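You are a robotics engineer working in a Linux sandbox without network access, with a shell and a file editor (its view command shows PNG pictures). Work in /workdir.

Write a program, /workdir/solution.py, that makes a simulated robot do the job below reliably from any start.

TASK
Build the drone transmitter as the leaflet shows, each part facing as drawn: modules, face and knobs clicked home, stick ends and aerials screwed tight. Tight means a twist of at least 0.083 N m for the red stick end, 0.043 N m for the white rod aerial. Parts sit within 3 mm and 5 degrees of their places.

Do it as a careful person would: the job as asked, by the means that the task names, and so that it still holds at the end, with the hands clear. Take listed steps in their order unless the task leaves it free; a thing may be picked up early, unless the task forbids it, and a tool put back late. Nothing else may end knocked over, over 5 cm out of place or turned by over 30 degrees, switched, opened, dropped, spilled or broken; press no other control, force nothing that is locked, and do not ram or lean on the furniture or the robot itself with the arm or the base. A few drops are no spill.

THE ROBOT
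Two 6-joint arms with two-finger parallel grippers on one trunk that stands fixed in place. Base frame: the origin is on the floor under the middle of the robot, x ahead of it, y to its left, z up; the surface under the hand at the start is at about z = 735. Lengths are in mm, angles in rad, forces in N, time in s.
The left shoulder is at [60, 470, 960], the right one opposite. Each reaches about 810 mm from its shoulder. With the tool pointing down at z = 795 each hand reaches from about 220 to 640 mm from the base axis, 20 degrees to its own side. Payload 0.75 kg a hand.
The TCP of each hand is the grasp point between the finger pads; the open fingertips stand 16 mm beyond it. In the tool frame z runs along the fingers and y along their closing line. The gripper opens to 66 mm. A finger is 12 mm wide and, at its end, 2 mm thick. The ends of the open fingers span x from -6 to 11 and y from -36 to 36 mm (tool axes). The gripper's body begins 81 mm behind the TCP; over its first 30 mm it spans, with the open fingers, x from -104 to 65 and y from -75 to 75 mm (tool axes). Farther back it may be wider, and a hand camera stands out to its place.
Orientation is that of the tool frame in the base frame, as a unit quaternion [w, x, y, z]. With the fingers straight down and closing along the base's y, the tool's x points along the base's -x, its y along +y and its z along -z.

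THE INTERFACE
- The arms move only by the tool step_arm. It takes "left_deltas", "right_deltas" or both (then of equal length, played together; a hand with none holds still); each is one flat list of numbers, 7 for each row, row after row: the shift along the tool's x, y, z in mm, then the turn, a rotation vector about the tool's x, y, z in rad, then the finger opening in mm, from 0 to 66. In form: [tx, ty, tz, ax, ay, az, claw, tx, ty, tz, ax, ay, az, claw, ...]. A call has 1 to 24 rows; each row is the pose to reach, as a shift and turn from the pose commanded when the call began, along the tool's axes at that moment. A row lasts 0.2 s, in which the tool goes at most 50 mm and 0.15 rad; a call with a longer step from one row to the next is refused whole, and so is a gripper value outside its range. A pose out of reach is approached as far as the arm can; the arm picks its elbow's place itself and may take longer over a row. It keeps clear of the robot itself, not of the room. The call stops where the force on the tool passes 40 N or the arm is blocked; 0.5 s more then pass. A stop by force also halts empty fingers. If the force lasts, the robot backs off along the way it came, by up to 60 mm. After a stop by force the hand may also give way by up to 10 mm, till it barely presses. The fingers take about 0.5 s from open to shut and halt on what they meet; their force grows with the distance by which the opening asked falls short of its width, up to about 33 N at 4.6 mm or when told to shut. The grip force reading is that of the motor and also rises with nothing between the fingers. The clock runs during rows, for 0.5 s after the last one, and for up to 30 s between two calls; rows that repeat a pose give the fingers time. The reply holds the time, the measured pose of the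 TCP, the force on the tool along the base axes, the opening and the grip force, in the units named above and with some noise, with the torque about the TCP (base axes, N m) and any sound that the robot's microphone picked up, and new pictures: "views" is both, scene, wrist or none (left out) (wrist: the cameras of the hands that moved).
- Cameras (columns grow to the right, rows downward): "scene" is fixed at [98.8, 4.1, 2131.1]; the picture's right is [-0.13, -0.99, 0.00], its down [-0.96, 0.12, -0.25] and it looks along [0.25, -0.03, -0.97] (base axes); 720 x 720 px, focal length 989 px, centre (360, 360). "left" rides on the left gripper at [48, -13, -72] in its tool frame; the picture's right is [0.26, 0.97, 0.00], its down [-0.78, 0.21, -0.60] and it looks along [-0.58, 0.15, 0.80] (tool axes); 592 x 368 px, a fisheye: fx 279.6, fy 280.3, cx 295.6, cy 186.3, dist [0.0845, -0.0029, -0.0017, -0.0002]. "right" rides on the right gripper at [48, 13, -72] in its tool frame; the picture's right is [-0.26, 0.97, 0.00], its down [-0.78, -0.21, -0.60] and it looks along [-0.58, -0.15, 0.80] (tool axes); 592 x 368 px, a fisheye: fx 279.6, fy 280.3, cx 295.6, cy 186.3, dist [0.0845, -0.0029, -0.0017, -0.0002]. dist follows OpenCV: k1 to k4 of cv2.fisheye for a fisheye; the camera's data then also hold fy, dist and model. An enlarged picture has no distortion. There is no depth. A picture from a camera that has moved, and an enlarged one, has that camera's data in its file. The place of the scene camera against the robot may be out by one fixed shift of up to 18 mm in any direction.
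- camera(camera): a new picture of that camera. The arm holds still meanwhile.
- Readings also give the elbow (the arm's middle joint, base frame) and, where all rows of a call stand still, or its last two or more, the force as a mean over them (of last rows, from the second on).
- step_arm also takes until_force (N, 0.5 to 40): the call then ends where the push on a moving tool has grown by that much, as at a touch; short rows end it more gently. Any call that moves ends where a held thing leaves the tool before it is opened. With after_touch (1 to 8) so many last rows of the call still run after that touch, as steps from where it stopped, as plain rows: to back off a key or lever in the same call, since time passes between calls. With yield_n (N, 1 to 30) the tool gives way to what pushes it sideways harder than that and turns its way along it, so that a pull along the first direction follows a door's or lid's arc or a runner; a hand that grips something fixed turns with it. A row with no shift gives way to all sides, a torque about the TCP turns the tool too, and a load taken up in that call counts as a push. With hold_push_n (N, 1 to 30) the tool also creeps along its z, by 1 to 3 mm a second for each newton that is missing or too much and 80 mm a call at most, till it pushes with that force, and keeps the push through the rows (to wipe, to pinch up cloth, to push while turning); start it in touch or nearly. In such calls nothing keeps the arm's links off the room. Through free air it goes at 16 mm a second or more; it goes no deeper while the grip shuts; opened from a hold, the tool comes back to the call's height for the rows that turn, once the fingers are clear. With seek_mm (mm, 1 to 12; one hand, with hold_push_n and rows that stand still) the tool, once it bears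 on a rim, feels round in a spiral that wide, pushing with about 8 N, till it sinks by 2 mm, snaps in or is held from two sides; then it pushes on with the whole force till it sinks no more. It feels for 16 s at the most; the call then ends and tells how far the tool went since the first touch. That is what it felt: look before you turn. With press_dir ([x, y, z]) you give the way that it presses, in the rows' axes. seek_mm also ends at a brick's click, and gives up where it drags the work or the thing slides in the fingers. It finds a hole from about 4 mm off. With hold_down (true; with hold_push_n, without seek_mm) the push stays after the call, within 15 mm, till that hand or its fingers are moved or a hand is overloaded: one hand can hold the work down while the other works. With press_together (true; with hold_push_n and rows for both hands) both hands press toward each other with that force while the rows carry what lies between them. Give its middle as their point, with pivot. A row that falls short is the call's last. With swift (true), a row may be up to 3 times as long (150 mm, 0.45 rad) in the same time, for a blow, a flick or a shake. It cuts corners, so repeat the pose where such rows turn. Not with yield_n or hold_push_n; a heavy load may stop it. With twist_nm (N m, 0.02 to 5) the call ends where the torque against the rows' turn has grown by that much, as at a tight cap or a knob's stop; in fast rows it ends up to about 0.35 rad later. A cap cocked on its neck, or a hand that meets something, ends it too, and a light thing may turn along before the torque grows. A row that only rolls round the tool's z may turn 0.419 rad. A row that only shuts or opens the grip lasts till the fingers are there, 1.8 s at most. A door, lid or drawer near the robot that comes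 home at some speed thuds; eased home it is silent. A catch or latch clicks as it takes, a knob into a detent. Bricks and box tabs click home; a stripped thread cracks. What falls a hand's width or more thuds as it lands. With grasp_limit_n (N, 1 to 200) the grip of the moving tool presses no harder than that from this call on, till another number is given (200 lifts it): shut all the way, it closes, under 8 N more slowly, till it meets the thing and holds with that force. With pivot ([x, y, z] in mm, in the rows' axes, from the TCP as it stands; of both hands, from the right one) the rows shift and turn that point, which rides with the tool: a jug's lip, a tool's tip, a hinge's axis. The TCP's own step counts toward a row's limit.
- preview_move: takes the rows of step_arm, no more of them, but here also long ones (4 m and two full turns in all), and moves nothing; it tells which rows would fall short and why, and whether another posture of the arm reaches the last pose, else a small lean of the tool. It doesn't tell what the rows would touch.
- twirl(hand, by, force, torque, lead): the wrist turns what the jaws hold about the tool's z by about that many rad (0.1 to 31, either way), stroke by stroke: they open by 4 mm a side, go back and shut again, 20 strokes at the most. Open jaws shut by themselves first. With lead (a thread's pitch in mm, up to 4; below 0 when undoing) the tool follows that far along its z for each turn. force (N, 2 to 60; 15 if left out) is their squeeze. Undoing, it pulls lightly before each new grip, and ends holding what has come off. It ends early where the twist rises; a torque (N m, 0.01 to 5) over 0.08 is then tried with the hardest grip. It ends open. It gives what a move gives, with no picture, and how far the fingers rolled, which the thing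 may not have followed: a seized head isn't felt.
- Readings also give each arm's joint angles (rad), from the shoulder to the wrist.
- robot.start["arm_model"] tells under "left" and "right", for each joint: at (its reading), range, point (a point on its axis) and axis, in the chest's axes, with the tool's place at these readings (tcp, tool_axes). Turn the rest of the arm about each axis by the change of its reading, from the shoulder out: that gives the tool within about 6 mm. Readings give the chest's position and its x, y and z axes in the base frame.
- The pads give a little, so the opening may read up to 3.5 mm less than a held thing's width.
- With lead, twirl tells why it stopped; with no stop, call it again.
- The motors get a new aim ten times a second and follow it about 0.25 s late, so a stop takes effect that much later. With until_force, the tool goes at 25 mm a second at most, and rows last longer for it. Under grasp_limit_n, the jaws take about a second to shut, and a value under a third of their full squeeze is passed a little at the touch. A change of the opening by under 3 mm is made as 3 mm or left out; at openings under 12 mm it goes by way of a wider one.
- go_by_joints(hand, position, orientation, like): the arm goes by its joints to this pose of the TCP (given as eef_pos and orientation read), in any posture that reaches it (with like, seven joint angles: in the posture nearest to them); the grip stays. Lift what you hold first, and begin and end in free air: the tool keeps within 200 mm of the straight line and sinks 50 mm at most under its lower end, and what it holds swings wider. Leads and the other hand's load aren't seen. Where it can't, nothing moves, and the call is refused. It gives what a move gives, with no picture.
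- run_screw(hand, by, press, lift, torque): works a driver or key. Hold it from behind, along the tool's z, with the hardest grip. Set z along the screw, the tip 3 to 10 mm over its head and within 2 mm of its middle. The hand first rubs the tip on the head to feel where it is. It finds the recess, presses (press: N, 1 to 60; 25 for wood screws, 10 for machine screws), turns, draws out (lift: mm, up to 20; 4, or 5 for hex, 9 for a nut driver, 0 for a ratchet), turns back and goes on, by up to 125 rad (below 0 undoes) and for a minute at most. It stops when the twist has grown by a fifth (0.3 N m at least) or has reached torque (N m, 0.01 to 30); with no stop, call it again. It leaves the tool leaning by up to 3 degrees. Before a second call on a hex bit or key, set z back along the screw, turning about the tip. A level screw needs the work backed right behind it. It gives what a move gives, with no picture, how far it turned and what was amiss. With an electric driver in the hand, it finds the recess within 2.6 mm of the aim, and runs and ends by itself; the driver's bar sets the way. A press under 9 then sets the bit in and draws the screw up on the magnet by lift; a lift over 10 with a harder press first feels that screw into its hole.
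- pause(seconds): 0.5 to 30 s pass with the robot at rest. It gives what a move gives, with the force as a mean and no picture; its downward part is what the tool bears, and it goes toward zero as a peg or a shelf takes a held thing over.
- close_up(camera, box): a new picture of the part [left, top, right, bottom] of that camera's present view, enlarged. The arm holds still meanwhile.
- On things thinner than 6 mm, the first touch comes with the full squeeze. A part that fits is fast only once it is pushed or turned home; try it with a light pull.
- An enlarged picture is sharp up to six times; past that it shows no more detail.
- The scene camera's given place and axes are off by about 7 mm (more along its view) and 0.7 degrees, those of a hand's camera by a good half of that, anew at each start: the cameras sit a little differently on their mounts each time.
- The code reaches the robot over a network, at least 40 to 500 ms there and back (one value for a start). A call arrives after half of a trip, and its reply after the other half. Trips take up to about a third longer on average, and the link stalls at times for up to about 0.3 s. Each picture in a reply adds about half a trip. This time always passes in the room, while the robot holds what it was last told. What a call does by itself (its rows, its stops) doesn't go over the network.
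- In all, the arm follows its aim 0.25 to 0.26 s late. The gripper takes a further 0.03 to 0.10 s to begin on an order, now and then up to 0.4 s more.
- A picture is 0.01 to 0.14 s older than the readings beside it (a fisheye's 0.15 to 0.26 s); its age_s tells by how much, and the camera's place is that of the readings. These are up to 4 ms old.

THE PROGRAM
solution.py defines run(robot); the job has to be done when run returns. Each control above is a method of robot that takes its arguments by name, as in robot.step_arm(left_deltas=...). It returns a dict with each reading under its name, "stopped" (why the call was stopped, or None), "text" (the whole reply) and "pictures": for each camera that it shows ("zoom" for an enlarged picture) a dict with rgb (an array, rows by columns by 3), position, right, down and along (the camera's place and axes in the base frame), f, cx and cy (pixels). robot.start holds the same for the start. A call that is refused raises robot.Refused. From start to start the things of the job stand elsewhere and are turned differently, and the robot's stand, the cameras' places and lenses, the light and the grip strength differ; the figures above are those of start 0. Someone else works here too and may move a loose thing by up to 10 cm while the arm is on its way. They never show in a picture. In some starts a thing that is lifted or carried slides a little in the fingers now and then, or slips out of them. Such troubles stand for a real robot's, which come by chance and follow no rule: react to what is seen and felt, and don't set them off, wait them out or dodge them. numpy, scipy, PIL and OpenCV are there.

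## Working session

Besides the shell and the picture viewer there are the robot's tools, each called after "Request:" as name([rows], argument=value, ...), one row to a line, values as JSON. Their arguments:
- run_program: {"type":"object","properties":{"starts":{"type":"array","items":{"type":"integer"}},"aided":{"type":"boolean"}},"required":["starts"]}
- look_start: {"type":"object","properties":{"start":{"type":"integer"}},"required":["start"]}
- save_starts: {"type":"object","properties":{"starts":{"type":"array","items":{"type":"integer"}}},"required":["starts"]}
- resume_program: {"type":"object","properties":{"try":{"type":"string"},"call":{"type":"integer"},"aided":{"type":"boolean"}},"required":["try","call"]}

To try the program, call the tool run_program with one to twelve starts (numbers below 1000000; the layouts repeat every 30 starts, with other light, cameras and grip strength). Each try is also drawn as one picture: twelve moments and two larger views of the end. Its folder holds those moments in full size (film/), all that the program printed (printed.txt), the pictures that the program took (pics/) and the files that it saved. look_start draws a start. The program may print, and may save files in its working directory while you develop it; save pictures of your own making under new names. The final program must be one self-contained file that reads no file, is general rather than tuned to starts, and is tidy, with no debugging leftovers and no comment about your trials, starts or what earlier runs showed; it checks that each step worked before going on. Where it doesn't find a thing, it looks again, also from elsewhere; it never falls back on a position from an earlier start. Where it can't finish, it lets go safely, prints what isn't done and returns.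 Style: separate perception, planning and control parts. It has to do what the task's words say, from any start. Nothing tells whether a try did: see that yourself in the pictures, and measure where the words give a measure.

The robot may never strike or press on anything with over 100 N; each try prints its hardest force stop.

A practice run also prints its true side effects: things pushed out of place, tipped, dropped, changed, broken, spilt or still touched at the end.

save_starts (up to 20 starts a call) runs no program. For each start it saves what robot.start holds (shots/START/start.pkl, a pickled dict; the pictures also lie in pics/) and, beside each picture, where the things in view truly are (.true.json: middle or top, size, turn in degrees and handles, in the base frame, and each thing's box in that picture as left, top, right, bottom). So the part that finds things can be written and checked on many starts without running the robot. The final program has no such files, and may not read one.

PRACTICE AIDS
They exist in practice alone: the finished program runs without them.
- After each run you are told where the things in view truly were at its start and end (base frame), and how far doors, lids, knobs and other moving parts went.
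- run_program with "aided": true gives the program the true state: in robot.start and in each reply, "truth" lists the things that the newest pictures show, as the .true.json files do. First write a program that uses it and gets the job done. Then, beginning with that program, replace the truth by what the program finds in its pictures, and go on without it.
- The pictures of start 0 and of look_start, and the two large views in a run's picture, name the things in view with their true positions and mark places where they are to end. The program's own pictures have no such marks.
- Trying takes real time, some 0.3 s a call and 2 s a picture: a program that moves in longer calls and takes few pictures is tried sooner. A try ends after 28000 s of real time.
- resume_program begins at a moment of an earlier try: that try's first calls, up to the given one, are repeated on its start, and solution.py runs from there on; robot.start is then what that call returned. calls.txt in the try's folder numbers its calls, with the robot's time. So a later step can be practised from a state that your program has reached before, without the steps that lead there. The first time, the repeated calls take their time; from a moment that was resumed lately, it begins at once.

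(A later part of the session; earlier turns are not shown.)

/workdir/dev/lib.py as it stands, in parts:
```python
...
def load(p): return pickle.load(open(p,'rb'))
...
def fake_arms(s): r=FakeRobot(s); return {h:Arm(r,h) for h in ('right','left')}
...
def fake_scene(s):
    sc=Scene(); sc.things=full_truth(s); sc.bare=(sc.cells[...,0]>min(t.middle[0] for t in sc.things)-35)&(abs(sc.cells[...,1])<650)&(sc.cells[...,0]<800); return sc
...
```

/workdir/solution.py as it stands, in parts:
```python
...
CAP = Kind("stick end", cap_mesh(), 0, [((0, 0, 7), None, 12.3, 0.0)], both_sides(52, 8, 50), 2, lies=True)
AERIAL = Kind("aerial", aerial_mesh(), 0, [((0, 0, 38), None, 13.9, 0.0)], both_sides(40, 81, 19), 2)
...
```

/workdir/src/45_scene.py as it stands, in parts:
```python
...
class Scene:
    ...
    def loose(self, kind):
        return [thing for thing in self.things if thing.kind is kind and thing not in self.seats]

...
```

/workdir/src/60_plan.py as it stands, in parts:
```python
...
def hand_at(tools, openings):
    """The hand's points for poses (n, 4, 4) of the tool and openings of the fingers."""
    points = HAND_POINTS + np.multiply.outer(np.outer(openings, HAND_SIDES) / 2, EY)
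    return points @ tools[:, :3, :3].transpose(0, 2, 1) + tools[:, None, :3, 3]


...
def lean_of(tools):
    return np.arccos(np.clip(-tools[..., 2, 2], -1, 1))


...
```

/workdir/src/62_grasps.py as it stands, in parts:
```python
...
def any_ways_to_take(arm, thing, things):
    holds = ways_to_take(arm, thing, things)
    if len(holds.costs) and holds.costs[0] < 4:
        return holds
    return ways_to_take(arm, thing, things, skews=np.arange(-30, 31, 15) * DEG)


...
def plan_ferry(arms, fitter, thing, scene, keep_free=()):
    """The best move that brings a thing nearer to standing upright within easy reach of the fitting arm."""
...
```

```bash
cd /workdir; cat src/45_scene.py src/47_identify.py src/60_plan.py
```

```text
# =============================================================================
# Perception: what lies where on the table
# =============================================================================

MAP_LOW, MAP_SIZE, MAT_CELL = np.array([100.0, -800.0]), np.array([900, 1600]), 5
LEAFLET_X = 660.0  # nothing is put down beyond this, where the leaflet stands
WORK_LOW, WORK_HIGH = np.array([190.0, -640.0]), np.array([800.0, 640.0])


def silhouette(view, quads, grow=0):
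    """The pixels that quads, given in the camera's frame, cover."""
    mask = np.zeros(view.size[::-1], np.uint8)
    ahead = quads[quads[..., 2].max(1) > 5]
    for corners in np.clip(view.pixels(ahead) * 4, -1e5, 1e5).astype(np.int32):
        cv2.fillConvexPoly(mask, corners, 1, shift=2)
    return cv2.dilate(mask, np.ones((2 * grow + 1,) * 2, np.uint8)) > 0


@dataclass
class Blob:
    middle: np.ndarray  # where its middle lies if that is just above the table
    corners: np.ndarray
    area: float
    whole: bool  # clear of the fingers and of the picture's border


def find_blobs(view, known):
    """Patches that are neither mat, nor fingers, nor one of the known things."""
    hidden = silhouette(view, view.hand.quads, 6)
    hidden[:2] = hidden[-2:] = hidden[:, :2] = hidden[:, -2:] = True
    rest = ~view.mat & ~hidden
    for thing in known:
        local = view.local(apply(thing.T, thing.kind.hull))
        if local[:, 2].min() > 10:
            cover = np.zeros(rest.shape, np.uint8)
            outer = cv2.convexHull(view.pixels(local).astype(np.int32))
            cv2.fillConvexPoly(cover, outer, 1)
            cv2.polylines(cover, [outer], True, 1, int(2 + 8 * view.f / local[:, 2].mean()))
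            rest &= cover == 0
    rest = cv2.morphologyEx(rest.astype(np.uint8), cv2.MORPH_OPEN, np.ones((3, 3), np.uint8))
    rest = cv2.morphologyEx(rest, cv2.MORPH_CLOSE, np.ones((5, 5), np.uint8))
    count, labels, stats, middles = cv2.connectedComponentsWithStats(rest)
    cut = set(labels[cv2.dilate(hidden.astype(np.uint8), np.ones((5, 5), np.uint8)) > 0].tolist())
    blobs = []
    for label, middle in enumerate(view.on_plane(middles[1:], TABLE_Z + 10), 1):
        left, top, width, height, pixels = stats[label]
        local = view.local(middle)
        area = pixels * local[2] ** 3 / norm(local) / view.f ** 2
        if 60 < area < 36000 and (middle[:2] > WORK_LOW).all() and (middle[:2] < WORK_HIGH).all():
            corners = np.array([(0, 0), (0, 1), (1, 0), (1, 1)]) * (width, height) + (left, top)
            blobs.append(Blob(middle, view.on_plane(corners, TABLE_Z + 10), area, label not in cut))
    return blobs


class Scene:
    """The things found so far, which of them are fitted, and where bare mat has been seen."""

    def __init__(self):
        self.things = []
        self.seats = {}  # the pose of each fitted thing in the base's frame
        self.cells = MAP_LOW + (np.indices(MAP_SIZE // MAT_CELL).transpose(1, 2, 0) + 0.5) * MAT_CELL
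        self.bare = np.zeros(self.cells.shape[:2], bool)

    def loose(self, kind):
        return [thing for thing in self.things if thing.kind is kind and thing not in self.seats]

    @property
    def base(self):
        return self.loose(BASE)[0]

    def assembly(self, without=None):
        """The base with all that is fitted, as one shape."""
        return join(BASE.mesh, *[thing.kind.mesh.moved(seat) for thing, seat in self.seats.items()
                                 if thing is not without])

    def set_base(self, T):
        self.base.T = T
        for thing, seat in self.seats.items():
            thing.T = T @ seat

    def around(self, point, reach, without=()):
        """The shapes of the things near a point."""
        return [thing.mesh for thing in self.things
                if thing not in without and norm((thing.middle - point)[:2]) < reach + thing.kind.radius]

    def note_mat(self, view):
        local = view.local(np.dstack([self.cells, np.full(self.bare.shape, TABLE_Z)]))
        pixels = view.pixels(local)
        seen = view.inside(pixels, 2) & (norm(local) < 2 * (view.T[2, 3] - TABLE_Z)) & (local[..., 2] > 0)
        mat = cv2.erode((view.mat & ~silhouette(view, view.hand.quads, 6)).astype(np.uint8), np.ones((3, 3), np.uint8))
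        self.bare |= seen & (sample(mat, pixels) > 0)

    def at(self, grid, points):
        """The values of a map at points."""
        cells = np.clip((points[..., :2] - MAP_LOW) // MAT_CELL, 0, np.array(grid.shape) - 1).astype(int)
        return grid[cells[..., 0], cells[..., 1]]

    def room(self, things):
        """A map of the distance to the nearest of some things or to the edge of the mat."""
        bare = cv2.morphologyEx(self.bare.astype(np.uint8), cv2.MORPH_OPEN, np.ones((5, 5), np.uint8))
        _, labels, stats, _ = cv2.connectedComponentsWithStats(bare)
        free = np.zeros_like(bare)
        largest = 1 + stats[1:, cv2.CC_STAT_AREA].argmax()
        cv2.fillConvexPoly(free, cv2.convexHull(cv2.findNonZero((labels == largest).astype(np.uint8))), 1)
        free[self.cells[..., 0] > LEAFLET_X] = 0
        for thing in things:
            cells = (apply(thing.T, thing.kind.hull)[:, :2] - MAP_LOW) // MAT_CELL
            cv2.fillConvexPoly(free, cv2.convexHull(cells[:, ::-1].astype(np.int32)), 0)
        return cv2.distanceTransform(free, cv2.DIST_L2, 5) * MAT_CELL


def footprint(view, kind, T):
    """The area that a thing covers in a view, as measured on the table."""
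    return cv2.contourArea(cv2.convexHull(
        view.on_plane(view.project(apply(T, kind.hull)), TABLE_Z + 10)[:, :2].astype(np.float32)))


def on_table(T, shift, yaw, tilt=0.004):
    """The estimate for a thing that rests on something level."""
    return within(T, [shift, shift, 0.8], [tilt, tilt, yaw])


def best_turns(swatch, kind, rest, period, middle):
    """The few yaws of a resting thing that suit the colours best: (merit, kind, pose) each."""
    yaws = np.arange(0, max(period, 0.1), 15 * DEG)
    found = [swatch.best_shift(kind.mesh, kind.resting(middle, rot(EZ * yaw) @ rest)) for yaw in yaws]
    chosen = []
    for k in np.argsort([-merit for merit, _ in found]):
        if len(chosen) < 4 and all(abs(wrap(yaws[k] - yaws[other], period)) > 0.4 for other in chosen):
            chosen.append(k)
    return [(found[k][0], kind, found[k][1]) for k in chosen]


def identify(view, blob, kinds, others=(), any_rest=False):
    """The thing that best explains a blob in an enlarged view, or None."""
    outward = blob.corners - blob.middle
    swatch = Swatch(view, blob.middle + unit(outward) * np.maximum(1.15 * norm(outward) + 6, 40)[:, None], others)
    pixel, guesses = view.project(blob.middle)[None], []
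    for kind in kinds:
        for rest, period in kind.rests if any_rest else kind.rests[:1]:
            middle = view.on_plane(pixel, apply(kind.resting(blob.middle, rest), kind.middle)[2])[0]
            if 0.12 < blob.area / footprint(view, kind, kind.resting(middle, rest)) < 4:
                guesses += best_turns(swatch, kind, rest, period, middle)
    guesses.sort(key=lambda guess: -guess[0])
    results = []
    for merit, kind, T in guesses[:6]:
        if merit > 0.7 * guesses[0][0] > 0:
            yaw = 0.12 if kind.period or T[2, 2] < 0.5 else 0.0
            found = fit(view, kind.mesh, on_table(T, 1.5 + kind.radius / 25, yaw), others)
            merit, pixels = swatch.merit(kind.mesh, found.T)
            results.append((merit * (0.2 + found.support), merit / max(pixels, 1), found.support, Thing(kind, found.T)))
    return sorted(results, key=lambda result: -result[0])


# =============================================================================
# Planning: room for the hand, postures, ways
# =============================================================================

TOOL_DOWN = np.diag([-1.0, 1.0, -1.0])
LONGEST_SPAN = 599.0
JOINT_MARGIN = np.array([0.1, 0.035, 0.1, 0.1, 0.1, 0.15])
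MOST_LEAN = 57 * DEG
CARRY_HEIGHT = 66.0


def hand_points():
    """Points all over the shut hand and the track of its tips, and the side to which each moves as it opens."""
    body = join(box(30, 75, -111, -81, "finger"), box(14, 25, -111, -62, "finger").at(52),
                box(61, 30, -145, -88, "finger").at(-61), box(40, 45, -230, -111, "finger")).surface(30)
    fine, coarse = FINGERS[1].surface(4), FINGERS[1].surface(12)
    track = [(x, 0, z) for x in (-1, 3, 8) for z in range(-40, 16, 10)]
    finger = np.r_[fine[fine[:, 2] > 4], coarse[coarse[:, 2] <= 4], track]
    return np.r_[finger, finger * (1, -1, 1), body], np.repeat([1, -1, 0], [len(finger), len(finger), len(body)])


HAND_POINTS, HAND_SIDES = hand_points()


def hand_at(tools, openings):
    """The hand's points for poses (n, 4, 4) of the tool and openings of the fingers."""
    points = HAND_POINTS + np.multiply.outer(np.outer(openings, HAND_SIDES) / 2, EY)
    return points @ tools[:, :3, :3].transpose(0, 2, 1) + tools[:, None, :3, 3]


class Terrain:
    """The height of some things over a square of the table."""

    def __init__(self, things, middle, half=170, cell=1.0):
        self.low, self.cell = middle[:2] - half, cell
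        self.heights = np.zeros((int(2 * half / cell),) * 2, np.float32)
        meshes = [thing.mesh for thing in things if np.abs(thing.middle - middle)[:2].max() < half + 115]
        quads = np.concatenate([mesh.quads[mesh.normals[:, 2] > 0.01] for mesh in meshes] + [np.zeros((0, 4, 3))])
        tops = quads[..., 2].max(1) - TABLE_Z
        corners = np.round(8 * ((quads[..., :2] - self.low) / cell - 0.5))[..., ::-1].astype(np.int32)
        for k in np.argsort(tops):
            cv2.fillConvexPoly(self.heights, np.ascontiguousarray(corners[k]), float(tops[k]), shift=3)

    def under(self, points, margin):
        """The greatest height within a margin beside each point."""
        size = 2 * round(margin / self.cell) + 1
        heights = cv2.dilate(self.heights, cv2.getStructuringElement(cv2.MORPH_ELLIPSE, (size, size)))
        cells = np.floor((points[..., :2] - self.low) / self.cell).astype(int)
        inside = ((cells >= 0) & (cells < len(heights))).all(-1)
        return heights[cells[..., 0] * inside, cells[..., 1] * inside] * inside

    def touches(self, points, margin):
        """Whether any of each row of points comes within a margin of a thing."""
        heights = self.under(points, margin)
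        return ((heights > 0) & (points[..., 2] - TABLE_Z < heights + min(margin, 2.5))).any(-1)

    def crowding(self, points):
        """A cost for each row of points: inf where they hit something, 0 with ample room."""
        steps = ((7, 0.2), (4, 0.8), (2, 3.0), (0.4, np.inf))
        return sum(np.where(self.touches(points, margin), cost, 0) for margin, cost in steps)


def lean_of(tools):
    return np.arccos(np.clip(-tools[..., 2, 2], -1, 1))


def strain(arm, tools):
    """How awkward the arm's posture is at true poses (..., 4, 4) of its tool; inf out of reach."""
    q = arm.calibration.true_joints(tools)
    chain = arm.chain
    span = np.sqrt(chain.upper ** 2 + chain.fore ** 2 + 2 * chain.upper * chain.fore * np.cos(q[..., 2] - chain.crook))
    allowed = ((q > chain.low + JOINT_MARGIN) & (q < chain.high - JOINT_MARGIN)).all(-1) & (span < LONGEST_SPAN) & (span > 200)
    allowed &= (np.abs(q[..., 3]) < 1.5) & (q[..., 4] > 0.3)
    cost = (np.maximum(span - 540, 0) / 35) ** 2 + (np.maximum(280 - span, 0) / 60) ** 2
    cost += (np.maximum(q[..., 1] - chain.high[1] + 0.15, 0) / 0.08) ** 2
    return np.where(allowed, cost + 0.3 * q[..., 3] ** 2 + (q[..., 5] / 2.8) ** 4, np.inf)


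def viewpoint(arm, target, distance, facing=None):
    """A pose of the tool from which its camera sees a point from above, clear of the fingers, or None.

    facing is the level direction from the camera's side of the hand to the fingers, if it matters.
    """
    outward = np.arctan2(*(target - arm.chain.shoulder)[1::-1])
    yaws = outward + np.arange(-150, 151, 30) * DEG if facing is None else facing + np.arange(-20, 21, 20) * DEG
    sight = unit([-0.26, -0.07 * np.sign(arm.mount[1, 3]), 0.96])
    tools, costs = [], []
    for yaw, lean in itertools.product(yaws, np.arange(-10, 51, 5) * DEG):
        R = rot(heading(outward - np.pi / 2) * lean) @ rot(EZ * yaw) @ TOOL_DOWN
        tools.append(pose(target - R @ (distance * sight + arm.mount[:3, 3]), R))
        costs.append((np.arccos(-(R @ sight)[2]) / (25 * DEG)) ** 2 + 0.3 * norm(rotvec(R @ arm.tool[:3, :3].T)))
    costs = costs + strain(arm, np.array(tools))
    return tools[np.argmin(costs)] if np.isfinite(costs.min()) else None


def backed(tool, height):
    """The tool drawn back along its fingers until it is so much higher."""
    moved = tool.copy()
    moved[..., :3, 3] += tool[..., :3, 2] * height / tool[..., 2:3, 2]
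    return moved


def route(arm, goal, things):
    """Poses from the tool to a goal: straight up, across above everything on the way, straight down."""
    first, last = arm.calibration.true_joints(np.array([arm.tool, goal]))
    count = 2 + int(max(norm(goal[:3, 3] - arm.tool[:3, 3]) / 30, np.abs(last - first).max() / 0.2))
    tools = np.array([arm.calibration.true_tool(q) for q in np.linspace(first, last, count)])
    points = hand_at(tools, np.full(count, max(arm.gap, arm.opening)))
    if arm.load:
        points = np.concatenate([points, [apply(T @ arm.grasp, arm.load.kind.skin) for T in tools]], 1)
    terrain = Terrain(things, (tools[0, :3, 3] + tools[-1, :3, 3]) / 2, 600, 5.0)
    floor = np.maximum(terrain.under(points, 25) + 16, CARRY_HEIGHT)
    lifts = np.maximum((TABLE_Z + floor - points[..., 2]).max(1), 0)
    lifts = np.max([np.roll(np.pad(lifts, 2), k)[2:-2] for k in range(-2, 3)], 0)
    return [shifted(T, EZ * lift) for T, lift in zip(tools, lifts)] + [goal]
```

```bash
cd /workdir; cat src/62_grasps.py src/70_arm.py
```

```text
# =============================================================================
# Planning: how to take a part, and where to put it
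# =============================================================================

RELEASE_ROOM = 7.0  # how much wider than a part the fingers open to let go of it


@dataclass
class Holds:
    """Ways to grip one thing: the tool in the thing's frame, widths, openings on the way there, and costs."""
    tools: np.ndarray
    widths: np.ndarray
    openings: np.ndarray
    costs: np.ndarray

    def __getitem__(self, index):
        return Holds(self.tools[index], self.widths[index], self.openings[index], self.costs[index])


def ways_to_take(arm, thing, things, most_lean=None, skews=(0.0,)):
    """The holds with which an arm can take a thing where it lies, the best first.

    With most_lean they are exact ones that lean no more; a skew turns the hand off the gripped faces.
    """
    tools, widths, costs = thing.kind.holds
    placed = thing.T @ tools
    keep = (np.abs(placed[:, 2, 1]) < 0.13) & (lean_of(placed) < MOST_LEAN)
    if most_lean is not None:
        keep &= (lean_of(tools) < most_lean + 0.01) & (costs < ROUGH)
    index, skew, room = (x.ravel() for x in np.meshgrid(np.flatnonzero(keep), skews, (15, 8)))
    placed, widths = placed[index], widths[index]
    pinches = placed[:, :3, :3] @ PINCH + placed[:, :3, 3]
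    placed[:, :3, :3] = about(2, skew) @ placed[:, :3, :3]
    placed[:, :3, 3] = pinches - placed[:, :3, :3] @ PINCH
    openings = np.minimum((widths + 12 * np.abs(np.sin(skew))) / np.cos(skew) + room, FULL_GAP)
    costs = costs[index] + 1.5 * (room < 10) + (lean_of(placed) / (35 * DEG)) ** 2 + 12 * np.abs(skew)

    points = hand_at(placed, openings)
    lifts = (TABLE_Z + np.maximum(Terrain([thing], thing.middle).under(points, 0) + 1, 1.5) - points[..., 2]).max(1)
    costs[lifts > 3.5] = np.inf
    placed[:, 2, 3] += np.maximum(lifts, 0)
    costs += np.maximum(strain(arm, placed), strain(arm, backed(placed, 70)))
    costs += Terrain([other for other in things if other is not thing], thing.middle).crowding(hand_at(placed, openings))
    return Holds(inverse(thing.T) @ placed, widths, openings, costs)[np.argsort(costs)[:np.isfinite(costs).sum()]]


def leaving_costs(arm, tools, widths, terrain):
    """The cost of letting go of a part at poses (n, 4, 4) of the tool."""
    costs = strain(arm, tools)
    rounded = np.c_[np.round(tools[:, :3].reshape(-1, 12), 1), widths] + 0.0
    reached = np.flatnonzero(np.isfinite(costs))
    _, first, same = np.unique(rounded[reached], axis=0, return_index=True, return_inverse=True)
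    points = hand_at(tools[reached[first]], np.minimum(widths[reached[first]] + RELEASE_ROOM, FULL_GAP))
    costs[reached] += terrain.crowding(points)[same.ravel()]
    return costs


def seating_costs(arm, kind, seat, tools, widths, things):
    """For each hold (rows) and each of the part's like turns (columns), the cost of seating it so."""
    placed = (seat @ kind.turns)[None] @ tools[:, None]
    costs = leaving_costs(arm, placed.reshape(-1, 4, 4), np.repeat(widths, len(kind.turns)), Terrain(things, seat[:3, 3]))
    return costs.reshape(placed.shape[:2]) + (lean_of(tools)[:, None] / (14 * DEG)) ** 2


def plan_fitting(arm, thing, seat, things):
    """The best hold with which an arm takes a thing straight to its seat, or None."""
    kind = thing.kind
    if not thing.upright:
        return None
    holds = ways_to_take(arm, thing, things, 0 if kind.twist else 46 * DEG)
    if len(holds.costs) == 0:
        return None
    others = [other for other in things if other is not thing]
    holds.costs += seating_costs(arm, kind, seat, holds.tools, holds.widths, others).min(1)
    return holds[holds.costs.argmin()] if np.isfinite(holds.costs.min()) else None


@dataclass
class Move:
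    """An arm is to take a thing with a hold and leave it at a pose."""
    cost: float
    arm: object
    thing: Thing
    hold: Holds
    goal: np.ndarray


def any_ways_to_take(arm, thing, things):
    holds = ways_to_take(arm, thing, things)
    if len(holds.costs) and holds.costs[0] < 4:
        return holds
    return ways_to_take(arm, thing, things, skews=np.arange(-30, 31, 15) * DEG)


def free_spots(scene, thing, things, shoulder):
    """Places with room for a thing, and what they cost the arm at a shoulder that has to take it from there."""
    spots, room = scene.cells[::4, ::4].reshape(-1, 2), scene.room(things)[::4, ::4].ravel() - thing.kind.radius
    distance = norm(spots - shoulder[:2])
    costs = np.minimum((np.maximum(distance - 520, 0) / 35) ** 2, 6 + distance / 200)
    costs += (np.maximum(330 - distance, 0) / 50) ** 2 + (22 / np.maximum(room, 1)) ** 2
    costs += norm(spots - thing.middle[:2]) / 400
    return spots[room > 12], costs[room > 12]


def plan_ferry(arms, fitter, thing, scene, keep_free=()):
    """The best move that brings a thing nearer to standing upright within easy reach of the fitting arm."""
    kind, moves = thing.kind, []
    others = [other for other in scene.things if other is not thing]
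    all_spots, all_costs = free_spots(scene, thing, others + list(keep_free), fitter.chain.shoulder)
    for arm in arms:
        holds = any_ways_to_take(arm, thing, scene.things)
        beyond = np.maximum(norm(all_spots - arm.chain.shoulder[:2]) - 600, 0)
        chosen = np.argsort(all_costs + (beyond / 60) ** 2)[:30]
        spots, spot_costs = all_spots[chosen], all_costs[chosen]
        for rest, _ in kind.rests:
            resting = kind.resting(np.zeros(3), rest)
            tools = resting @ holds.tools
            fits = (np.abs(tools[:, 2, 1]) < 0.13) & (lean_of(tools) < MOST_LEAN)
            fits[fits] = hand_at(tools[fits], holds.widths[fits])[..., 2].min(1) > TABLE_Z + 1
            usable = holds[np.flatnonzero(fits)[:24]]
            if len(usable.costs) == 0 or len(spots) == 0:
                continue
            goals = np.array([flat_pose(*spot, 0, k * np.pi / 6) @ resting for spot in spots for k in range(12)])
            outward = unit(goals[:, :2, 3] - fitter.chain.shoulder[:2])
            goal_costs = np.repeat(spot_costs, 12) + 9 * (1 - rest[2, 2]) + 2 * (goals[:, :2, 2] * outward).sum(1)
            tools = goals[:, None] @ usable.tools
            costs = goal_costs[:, None] + usable.costs + np.maximum(strain(arm, tools), strain(arm, backed(tools, 70)))
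            costs += 0.3 * (1 - (tools[..., :3, 0] * (thing.T @ usable.tools)[:, :3, 0]).sum(-1))
            for g in np.argsort(costs.min(1))[:12]:
                h = costs[g].argmin()
                points = hand_at(tools[g, h][None], [usable.openings[h]])
                cost = costs[g, h] + Terrain(others, goals[g, :3, 3], cell=2.0).crowding(points)[0]
                moves.append(Move(cost, arm, thing, usable[h], goals[g]))
    return min((move for move in moves if np.isfinite(move.cost)), key=lambda move: move.cost, default=None)


def in_the_way(arms, thing, things):
    """A loose neighbour without which a thing could be taken, or None."""
    for other in sorted(things, key=lambda other: norm(other.middle - thing.middle))[1:5]:
        rest = [each for each in things if each is not other]
        if other.kind in LEAFLET_ORDER and any(len(any_ways_to_take(arm, thing, rest).costs) for arm in arms):
            return other
    return None


BASE_CORNERS = np.array([(-85, -70, 0), (85, -70, 0), (85, 70, 0), (51, 91, 0), (-51, 91, 0), (-85, 70, 0)])
SEAT_POINTS = np.array([seat[:3, 3] for kind in LEAFLET_ORDER for seat in kind.seats])


def slide(start, goals, fraction):
    """Poses on the way along the table from a start to goals (..., 4, 4)."""
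    turns = wrap(np.arctan2(goals[..., 1, 0], goals[..., 0, 0]) - yaw_of(start))
    between = goals.copy()
    between[..., :3, :3] = about(2, yaw_of(start) + fraction * turns)
    between[..., :3, 3] = start[:3, 3] + fraction * (goals[..., :3, 3] - start[:3, 3])
    return between


def gaps_to_base(sites, thing):
    """The distance of a thing from the base's outline at each of many sites."""
    kind = thing.kind
    points = apply(thing.T, kind.hull[::1 + len(kind.hull) // 24])[:, :2] if kind.radius > 35 else thing.middle[None, :2]
    local = (points - sites[:, None, :2, 3]) @ sites[:, :2, :2]
    body, lugs = (norm(np.maximum(np.abs(local - middle) - half, 0)).min(1)
                  for middle, half in (((0, 0), (63, 48)), ((0, 40), (29, 29))))
    return np.minimum(body, lugs) - 22 - (0 if kind.radius > 35 else kind.radius)


def site_costs(sites, scene, shoulder):
    """How badly the base stands at each site for the fitting arm."""
    seats, corners = (points @ sites[:, :3, :3].transpose(0, 2, 1) + sites[:, None, :3, 3]
                      for points in (SEAT_POINTS, BASE_CORNERS))
    distances = norm(seats[..., :2] - shoulder[:2])
    costs = np.maximum(distances.max(1) - 525, 0) / 7 + np.maximum(distances.max(1) - 570, 0) / 2
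    costs += np.maximum(290 - distances.min(1), 0) / 10 + np.maximum(sites[:, 1, 3] + 170, 0) / 40
    return costs + 50 * (scene.at(scene.room([]), corners) < 14).any(1)


def plan_site(arms, fitter, scene):
    """A slide of the base to a better site and the things that have to make way for it, or None."""
    base = scene.base
    others = [thing for thing in scene.things if thing is not base]
    sites = np.array([base.T] + [flat_pose(x, y, TABLE_Z, yaw_of(base.T) + k * 15 * DEG)
                                 for x in range(300, 560, 15) for y in range(-360, 30, 15) for k in range(-4, 5)])
    costs = site_costs(sites, scene, fitter.chain.shoulder)
    way = [slide(base.T, sites, fraction) for fraction in np.linspace(0.1, 1, 8)]
    blocks = []
    for thing in others:
        gaps = np.array([gaps_to_base(step, thing) for step in way])
        present = gaps_to_base(sites[:1], thing)[0]
        blocks.append((gaps.min(0) < min(10, present - 2)) | (gaps[-1] < min(16, present - 2)))
        costs += blocks[-1] * (1.5 if thing.kind.radius < 45 and thing.kind is not AERIAL else np.inf)
        costs += np.maximum(45 - gaps[-1], 0) / 12 * (thing.kind is AERIAL)
    costs[1:] += 2 + norm(sites[1:, :3, 3] - base.T[:3, 3]) / 150 + 0.7 * norm(sites[1:, :3, 0] - base.T[:3, 0])
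    best = Move(costs[0], None, base, None, base.T), []
    holds = {arm: ways_to_take(arm, base, [base]) for arm in arms}
    for k in np.argsort(costs)[:400]:
        if costs[k] >= best[0].cost:
            break
        blockers = [thing for thing, block in zip(others, blocks) if block[k]]
        staying = [thing for thing in others if thing not in blockers]
        for arm in arms:
            tools = np.array([base.T] + [step[k] for step in way[1::2]])[:, None] @ holds[arm].tools
            totals = costs[k] + 0.4 * (holds[arm].costs + strain(arm, tools).max(0, initial=0))
            if len(totals) and totals.min() < best[0].cost:
                chosen = np.argsort(totals)[:8]
                terrain = Terrain(staying, (base.middle + sites[k, :3, 3]) / 2, 400, 2.0)
                points = np.concatenate([hand_at(step[chosen], holds[arm].openings[chosen]) for step in tools], 1)
                totals = totals[chosen] + terrain.crowding(points)
                if totals.min() < best[0].cost:
                    best = Move(totals.min(), arm, base, holds[arm][chosen[totals.argmin()]], sites[k]), blockers
    return best if best[0].arm else None


# =============================================================================
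# Control: one arm with its gripper and camera
# =============================================================================

ROW_SHIFT, ROW_TURN, MOST_ROWS = 45.0, 0.135, 24
FRICTION = np.array([0.003, 0.017, 0.008, 0.005, 0.005, 0.005])  # how far a joint's aim leads it when it slides
DROOP = np.array([0, -0.012, 0, 0, 0, 0])  # aim less reading, in the middle of the friction
GIVE = 1e-3 / np.array([110, 200, 250, 30, 55, 20])  # rad of lead for each N mm of torque
WIDE_BOX = [86, 0, 506, 368]


class Arm:
    """Moves the tool to true poses in spite of soft joints that stick."""

    def __init__(self, robot, side):
        start = robot.start
        self.robot, self.side = robot, side
        self.chain = Chain(start["arm_model"][side], np.array(start["chest position"]))
        self.lens = start["pictures"][side]
        self.calibration = Calibration(self.chain, self.joints_read(start))
        self.take(start)
        self.mount = self.stated_mount = inverse(self.chain.forward(self.q)) @ View(self.lens).read
        self.load, self.grasp = None, None  # the thing in the fingers, and its pose in the tool's frame
        self.aim = self.q.copy()  # the joints as commanded
        self.opening = FULL_GAP

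    @property
    def q(self):
        return self.calibration.q

    @property
    def tool(self):
        return self.calibration.tool(self.q)

    def joints_read(self, reply):
        w, x, y, z = reply[self.side + "_orientation"]
        return self.chain.refine(np.array(reply[self.side + "_joint angles"])[MOVING_JOINTS] * self.chain.signs,
                                 pose(reply[self.side + "_eef_pos"], Rotation.from_quat([x, y, z, w]).as_matrix()))

    def take(self, reply):
        self.reply = reply
        self.gap = reply[self.side + "_finger_gap"]
        self.force = np.array(reply[self.side + "_contact_force"])
        self.calibration.track(self.joints_read(reply))
        return reply

    def send(self, poses, **options):
        """One call with rows through these poses, which are given as the readings give them."""
        back = inverse(self.chain.forward(self.aim))
        rows = [[*(back @ T)[:3, 3], *rotvec(back @ T), self.opening] for T in poses]
        reply = self.take(self.robot.step_arm(**{self.side + "_deltas": np.ravel(rows).tolist()}, **options))
        self.aim = self.chain.joints(poses[-1])
        return reply

    def follow(self, aims, pace=1.0, **options):
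        """Runs through joint aims in rows that are short enough; False if it was stopped."""
        poses, last = [], self.aim
        for aim in aims:
            step = difference(self.chain.forward(aim), self.chain.forward(last))
            turn = max(norm(step[3:]), np.abs(aim - last).max())
            count = int(1.1 * max(norm(step[:3]) / ROW_SHIFT, turn / ROW_TURN) / pace) + 1
            poses += [self.chain.forward(last + (aim - last) * k / count) for k in range(1, count + 1)]
            last = aim
        for first in range(0, len(poses), MOST_ROWS):
            if self.send(poses[first:first + MOST_ROWS], **options)["stopped"]:
                self.aim = self.q + DROOP
                return False
        return True

    def step_joints(self, step):
        """Moves the joints by a small step; those with none are left in the middle of their friction."""
        before, lead = self.q, np.sign(step) * FRICTION
        self.follow([before + step + DROOP + lead])
        slid = np.sign(step) * (self.q - before) > np.minimum(0.0015, 0.5 * np.abs(step))
        self.aim = np.where(slid, self.q + DROOP + lead, self.aim - 0.3 * lead)

    def glide(self, poses, pace=1.0, **options):
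        """Moves through true poses of the tool; each joint's aim leads it by its friction."""
        goals = np.array([self.q] + [self.calibration.joints(T) for T in poses])
        steps = np.diff(goals, axis=0)
        leads = np.where(np.abs(steps) > 0.002, np.sign(steps), 0) * FRICTION
        done = self.follow(goals[1:] + DROOP + leads, pace, **options)
        if done:
            self.aim = np.where(np.abs(steps[-1]) > 2 * FRICTION, self.q + DROOP + leads[-1], self.aim)
        return done

    def miss(self, T, point):
        """The nudge that a point of the tool lacks to its place under the pose T."""
        return difference(T @ pose(point), self.tool @ pose(point))

    def settle(self, T, point=(0, 0, FINGERTIP), across=0.5, upright=1.5, turn=0.9 * DEG, tries=14):
        """Small steps until a point of the tool is in place; the light wrist takes the last of them."""
        weights = np.array([1, 1, 0.3, 45, 45, 45])
        for _ in range(tries):
            miss = self.miss(T, point)
            if norm(miss[:2]) < across and abs(miss[2]) < upright and np.abs(miss[3:]).max() < turn:
                return True
            J = carried(self.tool[:3, 3], apply(self.tool, point)) @ self.calibration.jacobian()
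            step = np.linalg.solve(J.T * weights ** 2 @ J + np.diag([1e3] * 3 + [1] * 3), J.T * weights ** 2 @ miss)
            heavy = J[:, :3] * step[:3]
            sideways = np.abs(step[0]) * norm(J[:2, 0]) > 0.5 * turn * self.chain.hand
            in_plane = abs(miss[2]) > 0.8 * upright or abs(step[1:3].sum() + step[4]) + abs(
                norm(heavy[:2, 1:].sum(1)) / self.chain.hand) > 0.7 * turn
            step[:3] *= np.array([sideways, in_plane, in_plane]) & (np.abs(step[:3]) > 0.0012)
            light = J[:, 3:] * weights[:, None]
            step[3:] = np.linalg.solve(light.T @ light + np.eye(3), light.T @ (weights * (miss - J[:, :3] @ step[:3])))
            step[3:] *= np.abs(step[3:]) > np.array([0.55 * across / self.chain.hand] * 2 + [0.5 * turn])
            self.step_joints(step)
        return False

    def grip(self, opening, **options):
        self.opening = float(np.clip(opening, 0, FULL_GAP))
        return self.send([self.chain.forward(self.aim)], **options)

    def box_around(self, points, margin):
        """The box in the camera's own wide-angle picture that holds these points."""
        local = apply(inverse(self.tool @ self.mount), points)
        angle = np.arctan2(norm(local[:, :2]), local[:, 2])
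        radius = angle * np.polyval([*self.lens["dist"][::-1], 1], angle ** 2) * self.lens["f"]
        pixels = unit(local[:, :2]) * radius[:, None] + (self.lens["cx"], self.lens["cy"])
        size = np.array(self.lens["rgb"].shape[1::-1])
        low, high = np.clip(pixels.min(0) - margin, 0, size), np.clip(pixels.max(0) + margin, 0, size)
        middle, half = np.clip((low + high) / 2, 30, size - 30), max((high - low).max() / 2, 32)
        return np.r_[np.maximum(middle - half, 0), np.minimum(middle + half, size)].astype(int).tolist()

    def look(self, points=None, margin=12):
        """A wide view, which also improves the calibration, or an enlarged one of some points."""
        box = WIDE_BOX if points is None else self.box_around(points, margin)
        view = View(self.robot.close_up(camera=self.side, box=box)["pictures"]["zoom"])
        self.calibration.track(self.chain.refine(self.q, view.read @ inverse(self.stated_mount)))
        view.hand = fingers_mesh(self.gap).moved(inverse(self.mount))
        view.T, cov = self.calibration.camera(self.mount)
        view.located = False
        if points is None:
            found = locate_on_grid(view, cov)
            if found:
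                self.calibration.learn(self.mount, *found)
                view.T, view.located = self.tool @ self.mount, True
        return view

    def find_mount(self):
        """Sets the camera's true place on the gripper by the outline of the fingers; True if it is sure."""
        view = View(self.robot.close_up(camera=self.side, box=WIDE_BOX)["pictures"]["zoom"])
        view.T = self.stated_mount
        fingers, best = fingers_mesh(self.gap), Estimate(np.eye(4), None)
        for shift in (0, -5, 5, 0):
            start = pose(best.T[:3, 3] + EZ * shift)
            found = fit(view, fingers, within(start, 3.5, 0.005), least_contrast=0.6)
            best = max(best, found, key=lambda estimate: estimate.support)
        self.mount = inverse(best.T) @ self.stated_mount
        return best.support > 0.7
```

```bash
cd /workdir; cp /tmp/h.py dev/t_plan.py; cat dev/lib.py dev/build.py dev/exp_survey.py dev/t_plan.py; ls dev runs shots start0 start0/pics pics
```

```text
import os,glob,pickle,json,time,sys
os.environ['OPENBLAS_NUM_THREADS']='1'
for _f in sorted(glob.glob('/workdir/src/*.py')): exec(compile(open(_f).read(),_f,'exec'))
np.set_printoptions(precision=2,suppress=True,linewidth=200)
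sys.path.insert(0,'/workdir/dev'); from mont import mont
def load(p): return pickle.load(open(p,'rb'))
def start_of(s): return load(f'/workdir/shots/{s}/start.pkl')
def V(e):
    v=View(dict(rgb=e['rgb'],f=e['f'],cx=e['c'][0]+.5,cy=e['c'][1]+.5,position=e['T'][:3,3],right=e['T'][:3,0],down=e['T'][:3,1],along=e['T'][:3,2])); v.hand=fingers_mesh(e['gap']).moved(inverse(e['mount'])); return v
TN={'base':BASE,'face':FACE,'battery':BATTERY,'board':BOARD,'display':DISPLAY,'radio':RADIO,'motor':MOTOR,'toggle':TOGGLE,'stick unit':STICK,'knob':KNOB,'stick end':CAP,'aerial':AERIAL}
def truth_things(s):
    out=[]
    for t in json.load(open(glob.glob(f'/workdir/shots/{s%30}/pics/*scene.true.json')[0]))['things']:
        k=[v for n,v in TN.items() if n in t['name']][0]; c=t['centre']; T=flat_pose(c[0],c[1],735,t['yaw']*DEG)
        if k is BASE: T=T@pose((0,-10.5,0))
        if k is AERIAL: T[2,3]=745
        if k is CAP: T=T@pose((0,0,6.3),rot(-EY*np.pi/2))@pose((0,0,-9))
        out.append(Thing(k,T))
    return out
def draw(v,mesh,T,size=400,pad=0.15,others=(),im=None):
    o=Outline(v,mesh,T,others,count=1200)
    px=o.project(T)[0]
    if len(px)==0: return cv2.resize(v.rgb,(size,size))
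    lo,hi=px.min(0),px.max(0); c=(lo+hi)/2; r=(hi-lo).max()*(0.5+pad); s=size/2/r
    im=cv2.warpAffine(v.rgb,np.array([[s,0,size/2-s*c[0]],[0,s,size/2-s*c[1]]]),(size,size),flags=cv2.INTER_CUBIC)
    im=(255*(im/255.)**0.8).astype(np.uint8)
    for p in (px-c)*s+size/2: cv2.circle(im,(int(p[0]*16),int(p[1]*16)),10,(255,0,255),-1,cv2.LINE_AA,4)
    return im
class FakeRobot:
    def __init__(self,s): self.start=start_of(s)
def fake_arms(s): r=FakeRobot(s); return {h:Arm(r,h) for h in ('right','left')}
def full_truth(s):
    T=truth_things(s); a=[t for t in T if t.kind is AERIAL][0]
    H=a.T@pose((22.5,0,-10)); T+=[Thing(HOLDER,H),Thing(AERIAL,H@HOLDER_SEATS[1])]
    return T
def fake_scene(s):
    sc=Scene(); sc.things=full_truth(s); sc.bare=(sc.cells[...,0]>min(t.middle[0] for t in sc.things)-35)&(abs(sc.cells[...,1])<650)&(sc.cells[...,0]<800); return sc
def plan_view(things,extra=(),size=400):
    im=np.full((size,size*3//2,3),255,np.uint8); k=size/700
    def px(p): return np.c_[size*.75-p[:,1]*k,(850-p[:,0])*k].astype(np.int32)
    for t,c in [(t,(90,90,90)) for t in things]+list(extra): cv2.polylines(im,[cv2.convexHull(px(apply(t.T,t.kind.hull)))],True,c,1,cv2.LINE_AA)
    return im
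import sys,glob
# usage: build.py [experiment.py] [maxprefix]
files=sorted(glob.glob('/workdir/src/*.py'))
if len(sys.argv)>2: files=[f for f in files if f.split('/')[-1][:2]<=sys.argv[2]]
s=''.join(open(f).read() for f in files)
if len(sys.argv)>1: s+='\n\n'+open(sys.argv[1]).read()
open('/workdir/solution.py','w').write(s); print(len(s.splitlines()),'lines')
import pickle
def run(robot):
    arms={s:Arm(robot,s) for s in ('right','left')}; log=[]; out=open('log.txt','w')
    def keep(v,**kw): log.append(dict(rgb=v.rgb,f=v.f,c=v.centre,T=v.T,gap=a.gap,mount=a.mount,side=a.side,**kw))
    def go(a,T):
        q=a.calibration.joints(T); a.follow([q+a.bias])
    for s,a in arms.items():
        go(a,pose(a.chain.shoulder+(300,0,60),TOOL_DOWN))
    for s,a in arms.items():
        sg=-1 if s=='right' else 1; first=True
        for x,y in ((460,120),(320,120),(320,380),(460,380),(600,380),(600,120)):
            T=viewpoint(a,np.array([x,sg*y,TABLE_Z]),350,0.)
            go(a,T)
            if first: print(s,'mount',a.find_mount(),difference(a.mount,a.stated_mount).round(3),file=out); first=False
            v=a.look(); B=find_blobs(v,[]); keep(v,kind='wide',located=v.located,blobs=[vars(b) for b in B])
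            print(s,x,y,v.located,a.tool[:3,3].round(),len(B),a.reply['time_s'],file=out,flush=True)
            for b in B:
                if b.whole:
                    z=a.look(b.corners,8); keep(z,kind='zoom',blob=vars(b))
        go(a,pose(a.chain.shoulder+(300,0,60),TOOL_DOWN))
        log.append(dict(kind='cal',side=s,stand=a.calibration.stand()[0],state=a.calibration.state))
    pickle.dump(log,open('log.pkl','wb'))
exec(open('/workdir/dev/lib.py').read())
for s in range(20):
    A=fake_arms(s); sc=fake_scene(s); arms=list(A.values()); R=A['right']; t0=time.time(); out=[]; nf=0
    for it in range(12):
        p=plan_site(arms,R,sc)
        if p is None: break
        m,bl=p
        if bl:
            ph=[Thing(BASE,slide(sc.base.T,m.goal,f)) for f in np.linspace(0,1,5)]
            for b in bl:
                f=plan_ferry(arms,R,b,sc,ph); out.append('clear %s %s'%(b.kind.name,f and (f.arm.side[0],round(f.cost,1)))); nf+=1
                if f: b.T=f.goal
        out.append('BASE %s %s->%s %d c%.1f'%(m.arm.side,sc.base.T[:2,3].round(),m.goal[:2,3],wrap(yaw_of(m.goal)-yaw_of(sc.base.T))/DEG,m.cost)); sc.set_base(m.goal)
    out.append('maxd %d'%norm(apply(sc.base.T,SEAT_POINTS)[:,:2]-R.chain.shoulder[:2]).max())
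    for kind in LEAFLET_ORDER:
        for seat in kind.seats:
            L=sc.loose(kind)
            if not L: continue
            t=min(L,key=lambda t:norm(t.middle-R.chain.shoulder))
            for it in range(4):
                h=plan_fitting(R,t,sc.base.T@seat,sc.things)
                if h is not None and (h.costs<4.5 or it>0):
                    if h.costs>4.5: out.append('%s fit %.1f'%(kind.name,h.costs))
                    break
                f=plan_ferry(arms,R,t,sc)
                if f is None:
                    out.append('%s NO FERRY (%s) blocked by %s'%(kind.name,h and round(h.costs,1),getattr(getattr(in_the_way(arms,t,sc.things),'kind',0),'name',None))); break
                nf+=1
                if f.cost>8 or it>0: out.append('%s ferry%d %s %.1f'%(kind.name,it,f.arm.side[0],f.cost))
                t.T=f.goal
            sc.seats[t]=seat; sc.set_base(sc.base.T)
    print(s,round(time.time()-t0,1),'ferries',nf,'; '.join(out),flush=True)
dev:
G_aerial.pkl
G_base.pkl
G_battery.pkl
G_board.pkl
G_cap.pkl
G_display.pkl
G_face.pkl
G_knob.pkl
G_motor.pkl
G_radio.pkl
G_stick.pkl
G_toggle.pkl
build.py
cal0.pkl
cal5.pkl
cal9.pkl
cal_proto.py
close.pkl
colrows.pkl
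colstat.py
crops.py
exp_ctl.py
exp_e0.py
exp_e1.py
exp_survey.py
fingerfit.py
grid_proto.py
lib.py
mini.py
mont.py
prep.py
prep2.py
shapefit.py
shapes_t.py
shapes_t0.py
t_ident.py
t_plan.py
zooms.pkl

pics:

runs:
001_start0
003_start0
004_start10
004_start11
004_start2
004_start3
005_start0
005_start5
005_start9
006_start0
006_start3
006_start5
007_start0
007_start5
008_start0
009_start1
010_start13
010_start2
010_start4
010_start6
010_start9
011_start1
012_start1
012_start6

shots:
0
1
10
11
12
13
14
15
16
17
18
19
2
3
4
5
6
7
8
9

start0:
pics

start0/pics:
000_left.json
000_left.png
000_right.json
000_right.png
000_scene.json
000_scene.png
```

View /workdir/start0/pics/000_scene.png

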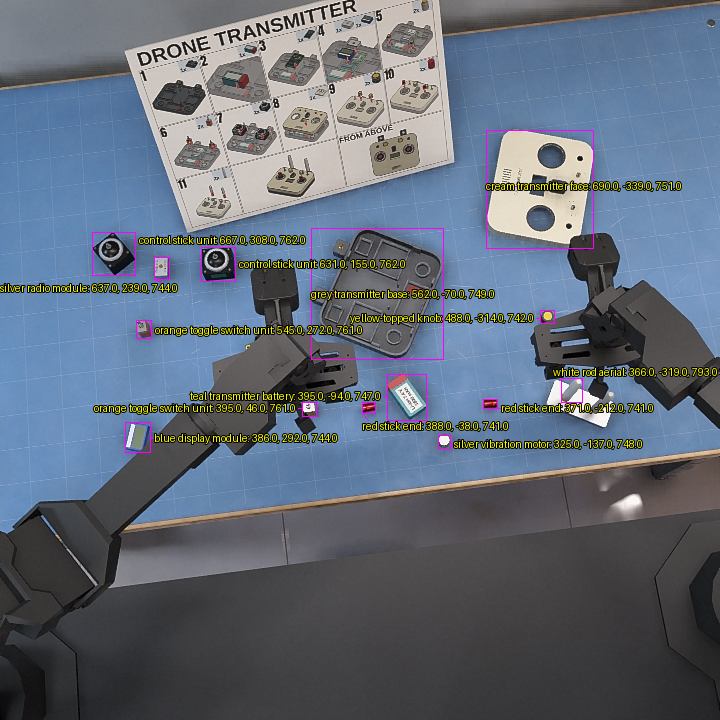

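```bash
cd /workdir; python3 -c "
import json
d=json.load(open('shots/0/pics/000_scene.true.json'))
for t in d['things']: print(t)
print([k for k in d])
"; ls runs/012_start1 runs/012_start1/film | head -40; cat dev/mont.py
```

```text
{'name': 'grey transmitter base', 'centre': [562.0, -70.0, 749.0], 'size': [170.0, 161.0, 28.0], 'yaw': -30.0, 'tilt': 0, 'foot_top_z': [735.0, 763.0], 'box': [311, 228, 443, 359]}
{'name': 'green transmitter board', 'centre': [471.0, 98.0, 743.0], 'size': [46.0, 76.0, 16.0], 'yaw': -75.0, 'tilt': 0, 'foot_top_z': [735.0, 751.0]}
{'name': 'teal transmitter battery', 'centre': [395.0, -94.0, 747.0], 'size': [58.0, 30.0, 24.0], 'yaw': 27.0, 'tilt': 0, 'foot_top_z': [735.0, 759.0], 'box': [387, 374, 426, 420]}
{'name': 'control stick unit', 'centre': [667.0, 308.0, 762.0], 'size': [44.0, 40.0, 54.0], 'yaw': 34.0, 'tilt': 0, 'foot_top_z': [735.0, 789.0], 'box': [92, 232, 135, 275]}
{'name': 'orange toggle switch unit', 'centre': [545.0, 272.0, 761.0], 'size': [18.0, 14.0, 52.0], 'yaw': -176.0, 'tilt': 0, 'foot_top_z': [735.0, 787.0], 'box': [136, 320, 151, 338]}
{'name': 'silver vibration motor', 'centre': [381.0, 133.0, 748.0], 'size': [16.0, 16.0, 26.0], 'yaw': -171.0, 'tilt': 0, 'foot_top_z': [735.0, 761.0]}
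{'name': 'control stick unit', 'centre': [631.0, 155.0, 762.0], 'size': [44.0, 40.0, 54.0], 'yaw': -92.0, 'tilt': 0, 'foot_top_z': [735.0, 789.0], 'box': [201, 247, 235, 281]}
{'name': 'orange toggle switch unit', 'centre': [395.0, 46.0, 761.0], 'size': [18.0, 14.0, 52.0], 'yaw': -90.0, 'tilt': 0, 'foot_top_z': [735.0, 787.0], 'box': [302, 402, 316, 416]}
{'name': 'silver vibration motor', 'centre': [325.0, -137.0, 748.0], 'size': [16.0, 16.0, 26.0], 'yaw': -176.0, 'tilt': 0, 'foot_top_z': [735.0, 761.0], 'box': [438, 435, 450, 448]}
{'name': 'blue display module', 'centre': [386.0, 292.0, 744.0], 'size': [38.0, 26.0, 19.0], 'yaw': 163.0, 'tilt': 0, 'foot_top_z': [735.0, 754.0], 'box': [125, 422, 150, 452]}
{'name': 'silver radio module', 'centre': [637.0, 239.0, 744.0], 'size': [30.0, 20.0, 18.0], 'yaw': -5.0, 'tilt': 0, 'foot_top_z': [735.0, 752.0], 'box': [154, 257, 169, 279]}
{'name': 'cream transmitter face', 'centre': [690.0, -339.0, 751.0], 'size': [170.0, 140.0, 33.0], 'yaw': 161.0, 'tilt': 0, 'foot_top_z': [735.0, 768.0], 'box': [486, 130, 593, 248]}
{'name': 'red stick end', 'centre': [371.0, -212.0, 741.0], 'size': [13.0, 13.0, 18.0], 'yaw': 86.0, 'tilt': 90, 'foot_top_z': [735.0, 748.0], 'box': [483, 399, 497, 408]}
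{'name': 'yellow-topped knob', 'centre': [488.0, -314.0, 742.0], 'size': [18.0, 18.0, 15.0], 'yaw': -69.0, 'tilt': 0, 'foot_top_z': [735.0, 750.0], 'box': [540, 310, 554, 323]}
{'name': 'white rod aerial', 'centre': [366.0, -319.0, 793.0], 'size': [14.0, 14.0, 96.0], 'yaw': -120.0, 'tilt': 0, 'foot_top_z': [745.0, 841.0], 'box': [561, 378, 582, 402]}
{'name': 'red stick end', 'centre': [388.0, -38.0, 741.0], 'size': [13.0, 13.0, 18.0], 'yaw': -87.0, 'tilt': 90, 'foot_top_z': [735.0, 748.0], 'box': [362, 402, 375, 413]}
['time_s', 'things']
runs/012_start1:
calls.txt
film
film.png
log.txt
pics
printed.txt
solution.py

runs/012_start1/film:
00_0s.png
01_5s.png
02_11s.png
03_17s.png
04_24s.png
05_30s.png
06_35s.png
07_41s.png
08_46s.png
09_52s.png
10_58s.png
11_58s.png
import sys, numpy as np, cv2
def mont(ims, cols=3, size=500, out='/tmp/m.png', labels=None):
    rows=(len(ims)+cols-1)//cols
    hs=max(int(round(im.shape[0]*size/im.shape[1])) for im in ims)
    W=np.zeros((rows*hs,cols*size,3),np.uint8)
    for i,im in enumerate(ims):
        h=int(round(im.shape[0]*size/im.shape[1]))
        t=cv2.resize(im,(size,h),interpolation=cv2.INTER_AREA if size<im.shape[1] else cv2.INTER_CUBIC)
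        if labels: cv2.putText(t,str(labels[i]),(4,16),0,0.5,(255,255,0),1)
        W[(i//cols)*hs:(i//cols)*hs+h,(i%cols)*size:(i%cols+1)*size]=t
    cv2.imwrite(out,W[...,::-1])
if __name__=='__main__':
    cols,size=int(sys.argv[1]),int(sys.argv[2])
    fs=sys.argv[3:]
    mont([cv2.imread(f)[...,::-1] for f in fs],cols,size,labels=[f.split('/')[-1][:-4] for f in fs])
```

```bash
cd /workdir; python3 - <<'E'
import re
p='src/62_grasps.py'; s=open(p).read()
s=s.replace("costs += blocks[-1] * (1.5 if thing.kind.radius < 45 and thing.kind is not AERIAL else np.inf)","costs[blocks[-1]] += 1.5 if thing.kind.radius < 45 and thing.kind is not AERIAL else np.inf")
open(p,'w').write(s)
E
cat > /tmp/a.py <<'E'
exec(open('/workdir/dev/lib.py').read())
A=fake_arms(0); sc=fake_scene(0); R=A['right']
t=sc.loose(CAP)[0]; print(t.T)
h=any_ways_to_take(R,t,sc.things); print(len(h.costs),h.costs[:10],h.widths[:10])
for rest,_ in CAP.rests:
    resting=CAP.resting(np.zeros(3),rest); tools=resting@h.tools
    fits=(np.abs(tools[:,2,1])<0.13)&(lean_of(tools)<MOST_LEAN)
    print(resting[:3,3],fits.sum(), (hand_at(tools[fits],h.widths[fits])[...,2].min(1)-735) if fits.any() else None)
print(plan_ferry(list(A.values()),R,t,sc))
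E
python3 /tmp/a.py
```

```text
[[   0.     -1.     -0.07  371.63]
 [   0.      0.07   -1.   -203.02]
 [   1.      0.      0.    741.3 ]
 [   0.      0.      0.      1.  ]]
54 [0.01 0.11 0.16 0.44 0.76 0.97 1.19 1.4  1.48 1.51] [12.3 12.3 12.3 12.3 12.3 12.3 12.3 12.3 12.3 12.3]
[ -9.     0.   741.15] 0 None
[  0.   0. 735.] 2 [-1.69 -1.69]
[  0.   0. 753.] 4 [ -3.69 -39.96  -3.69 -39.96]
None
```

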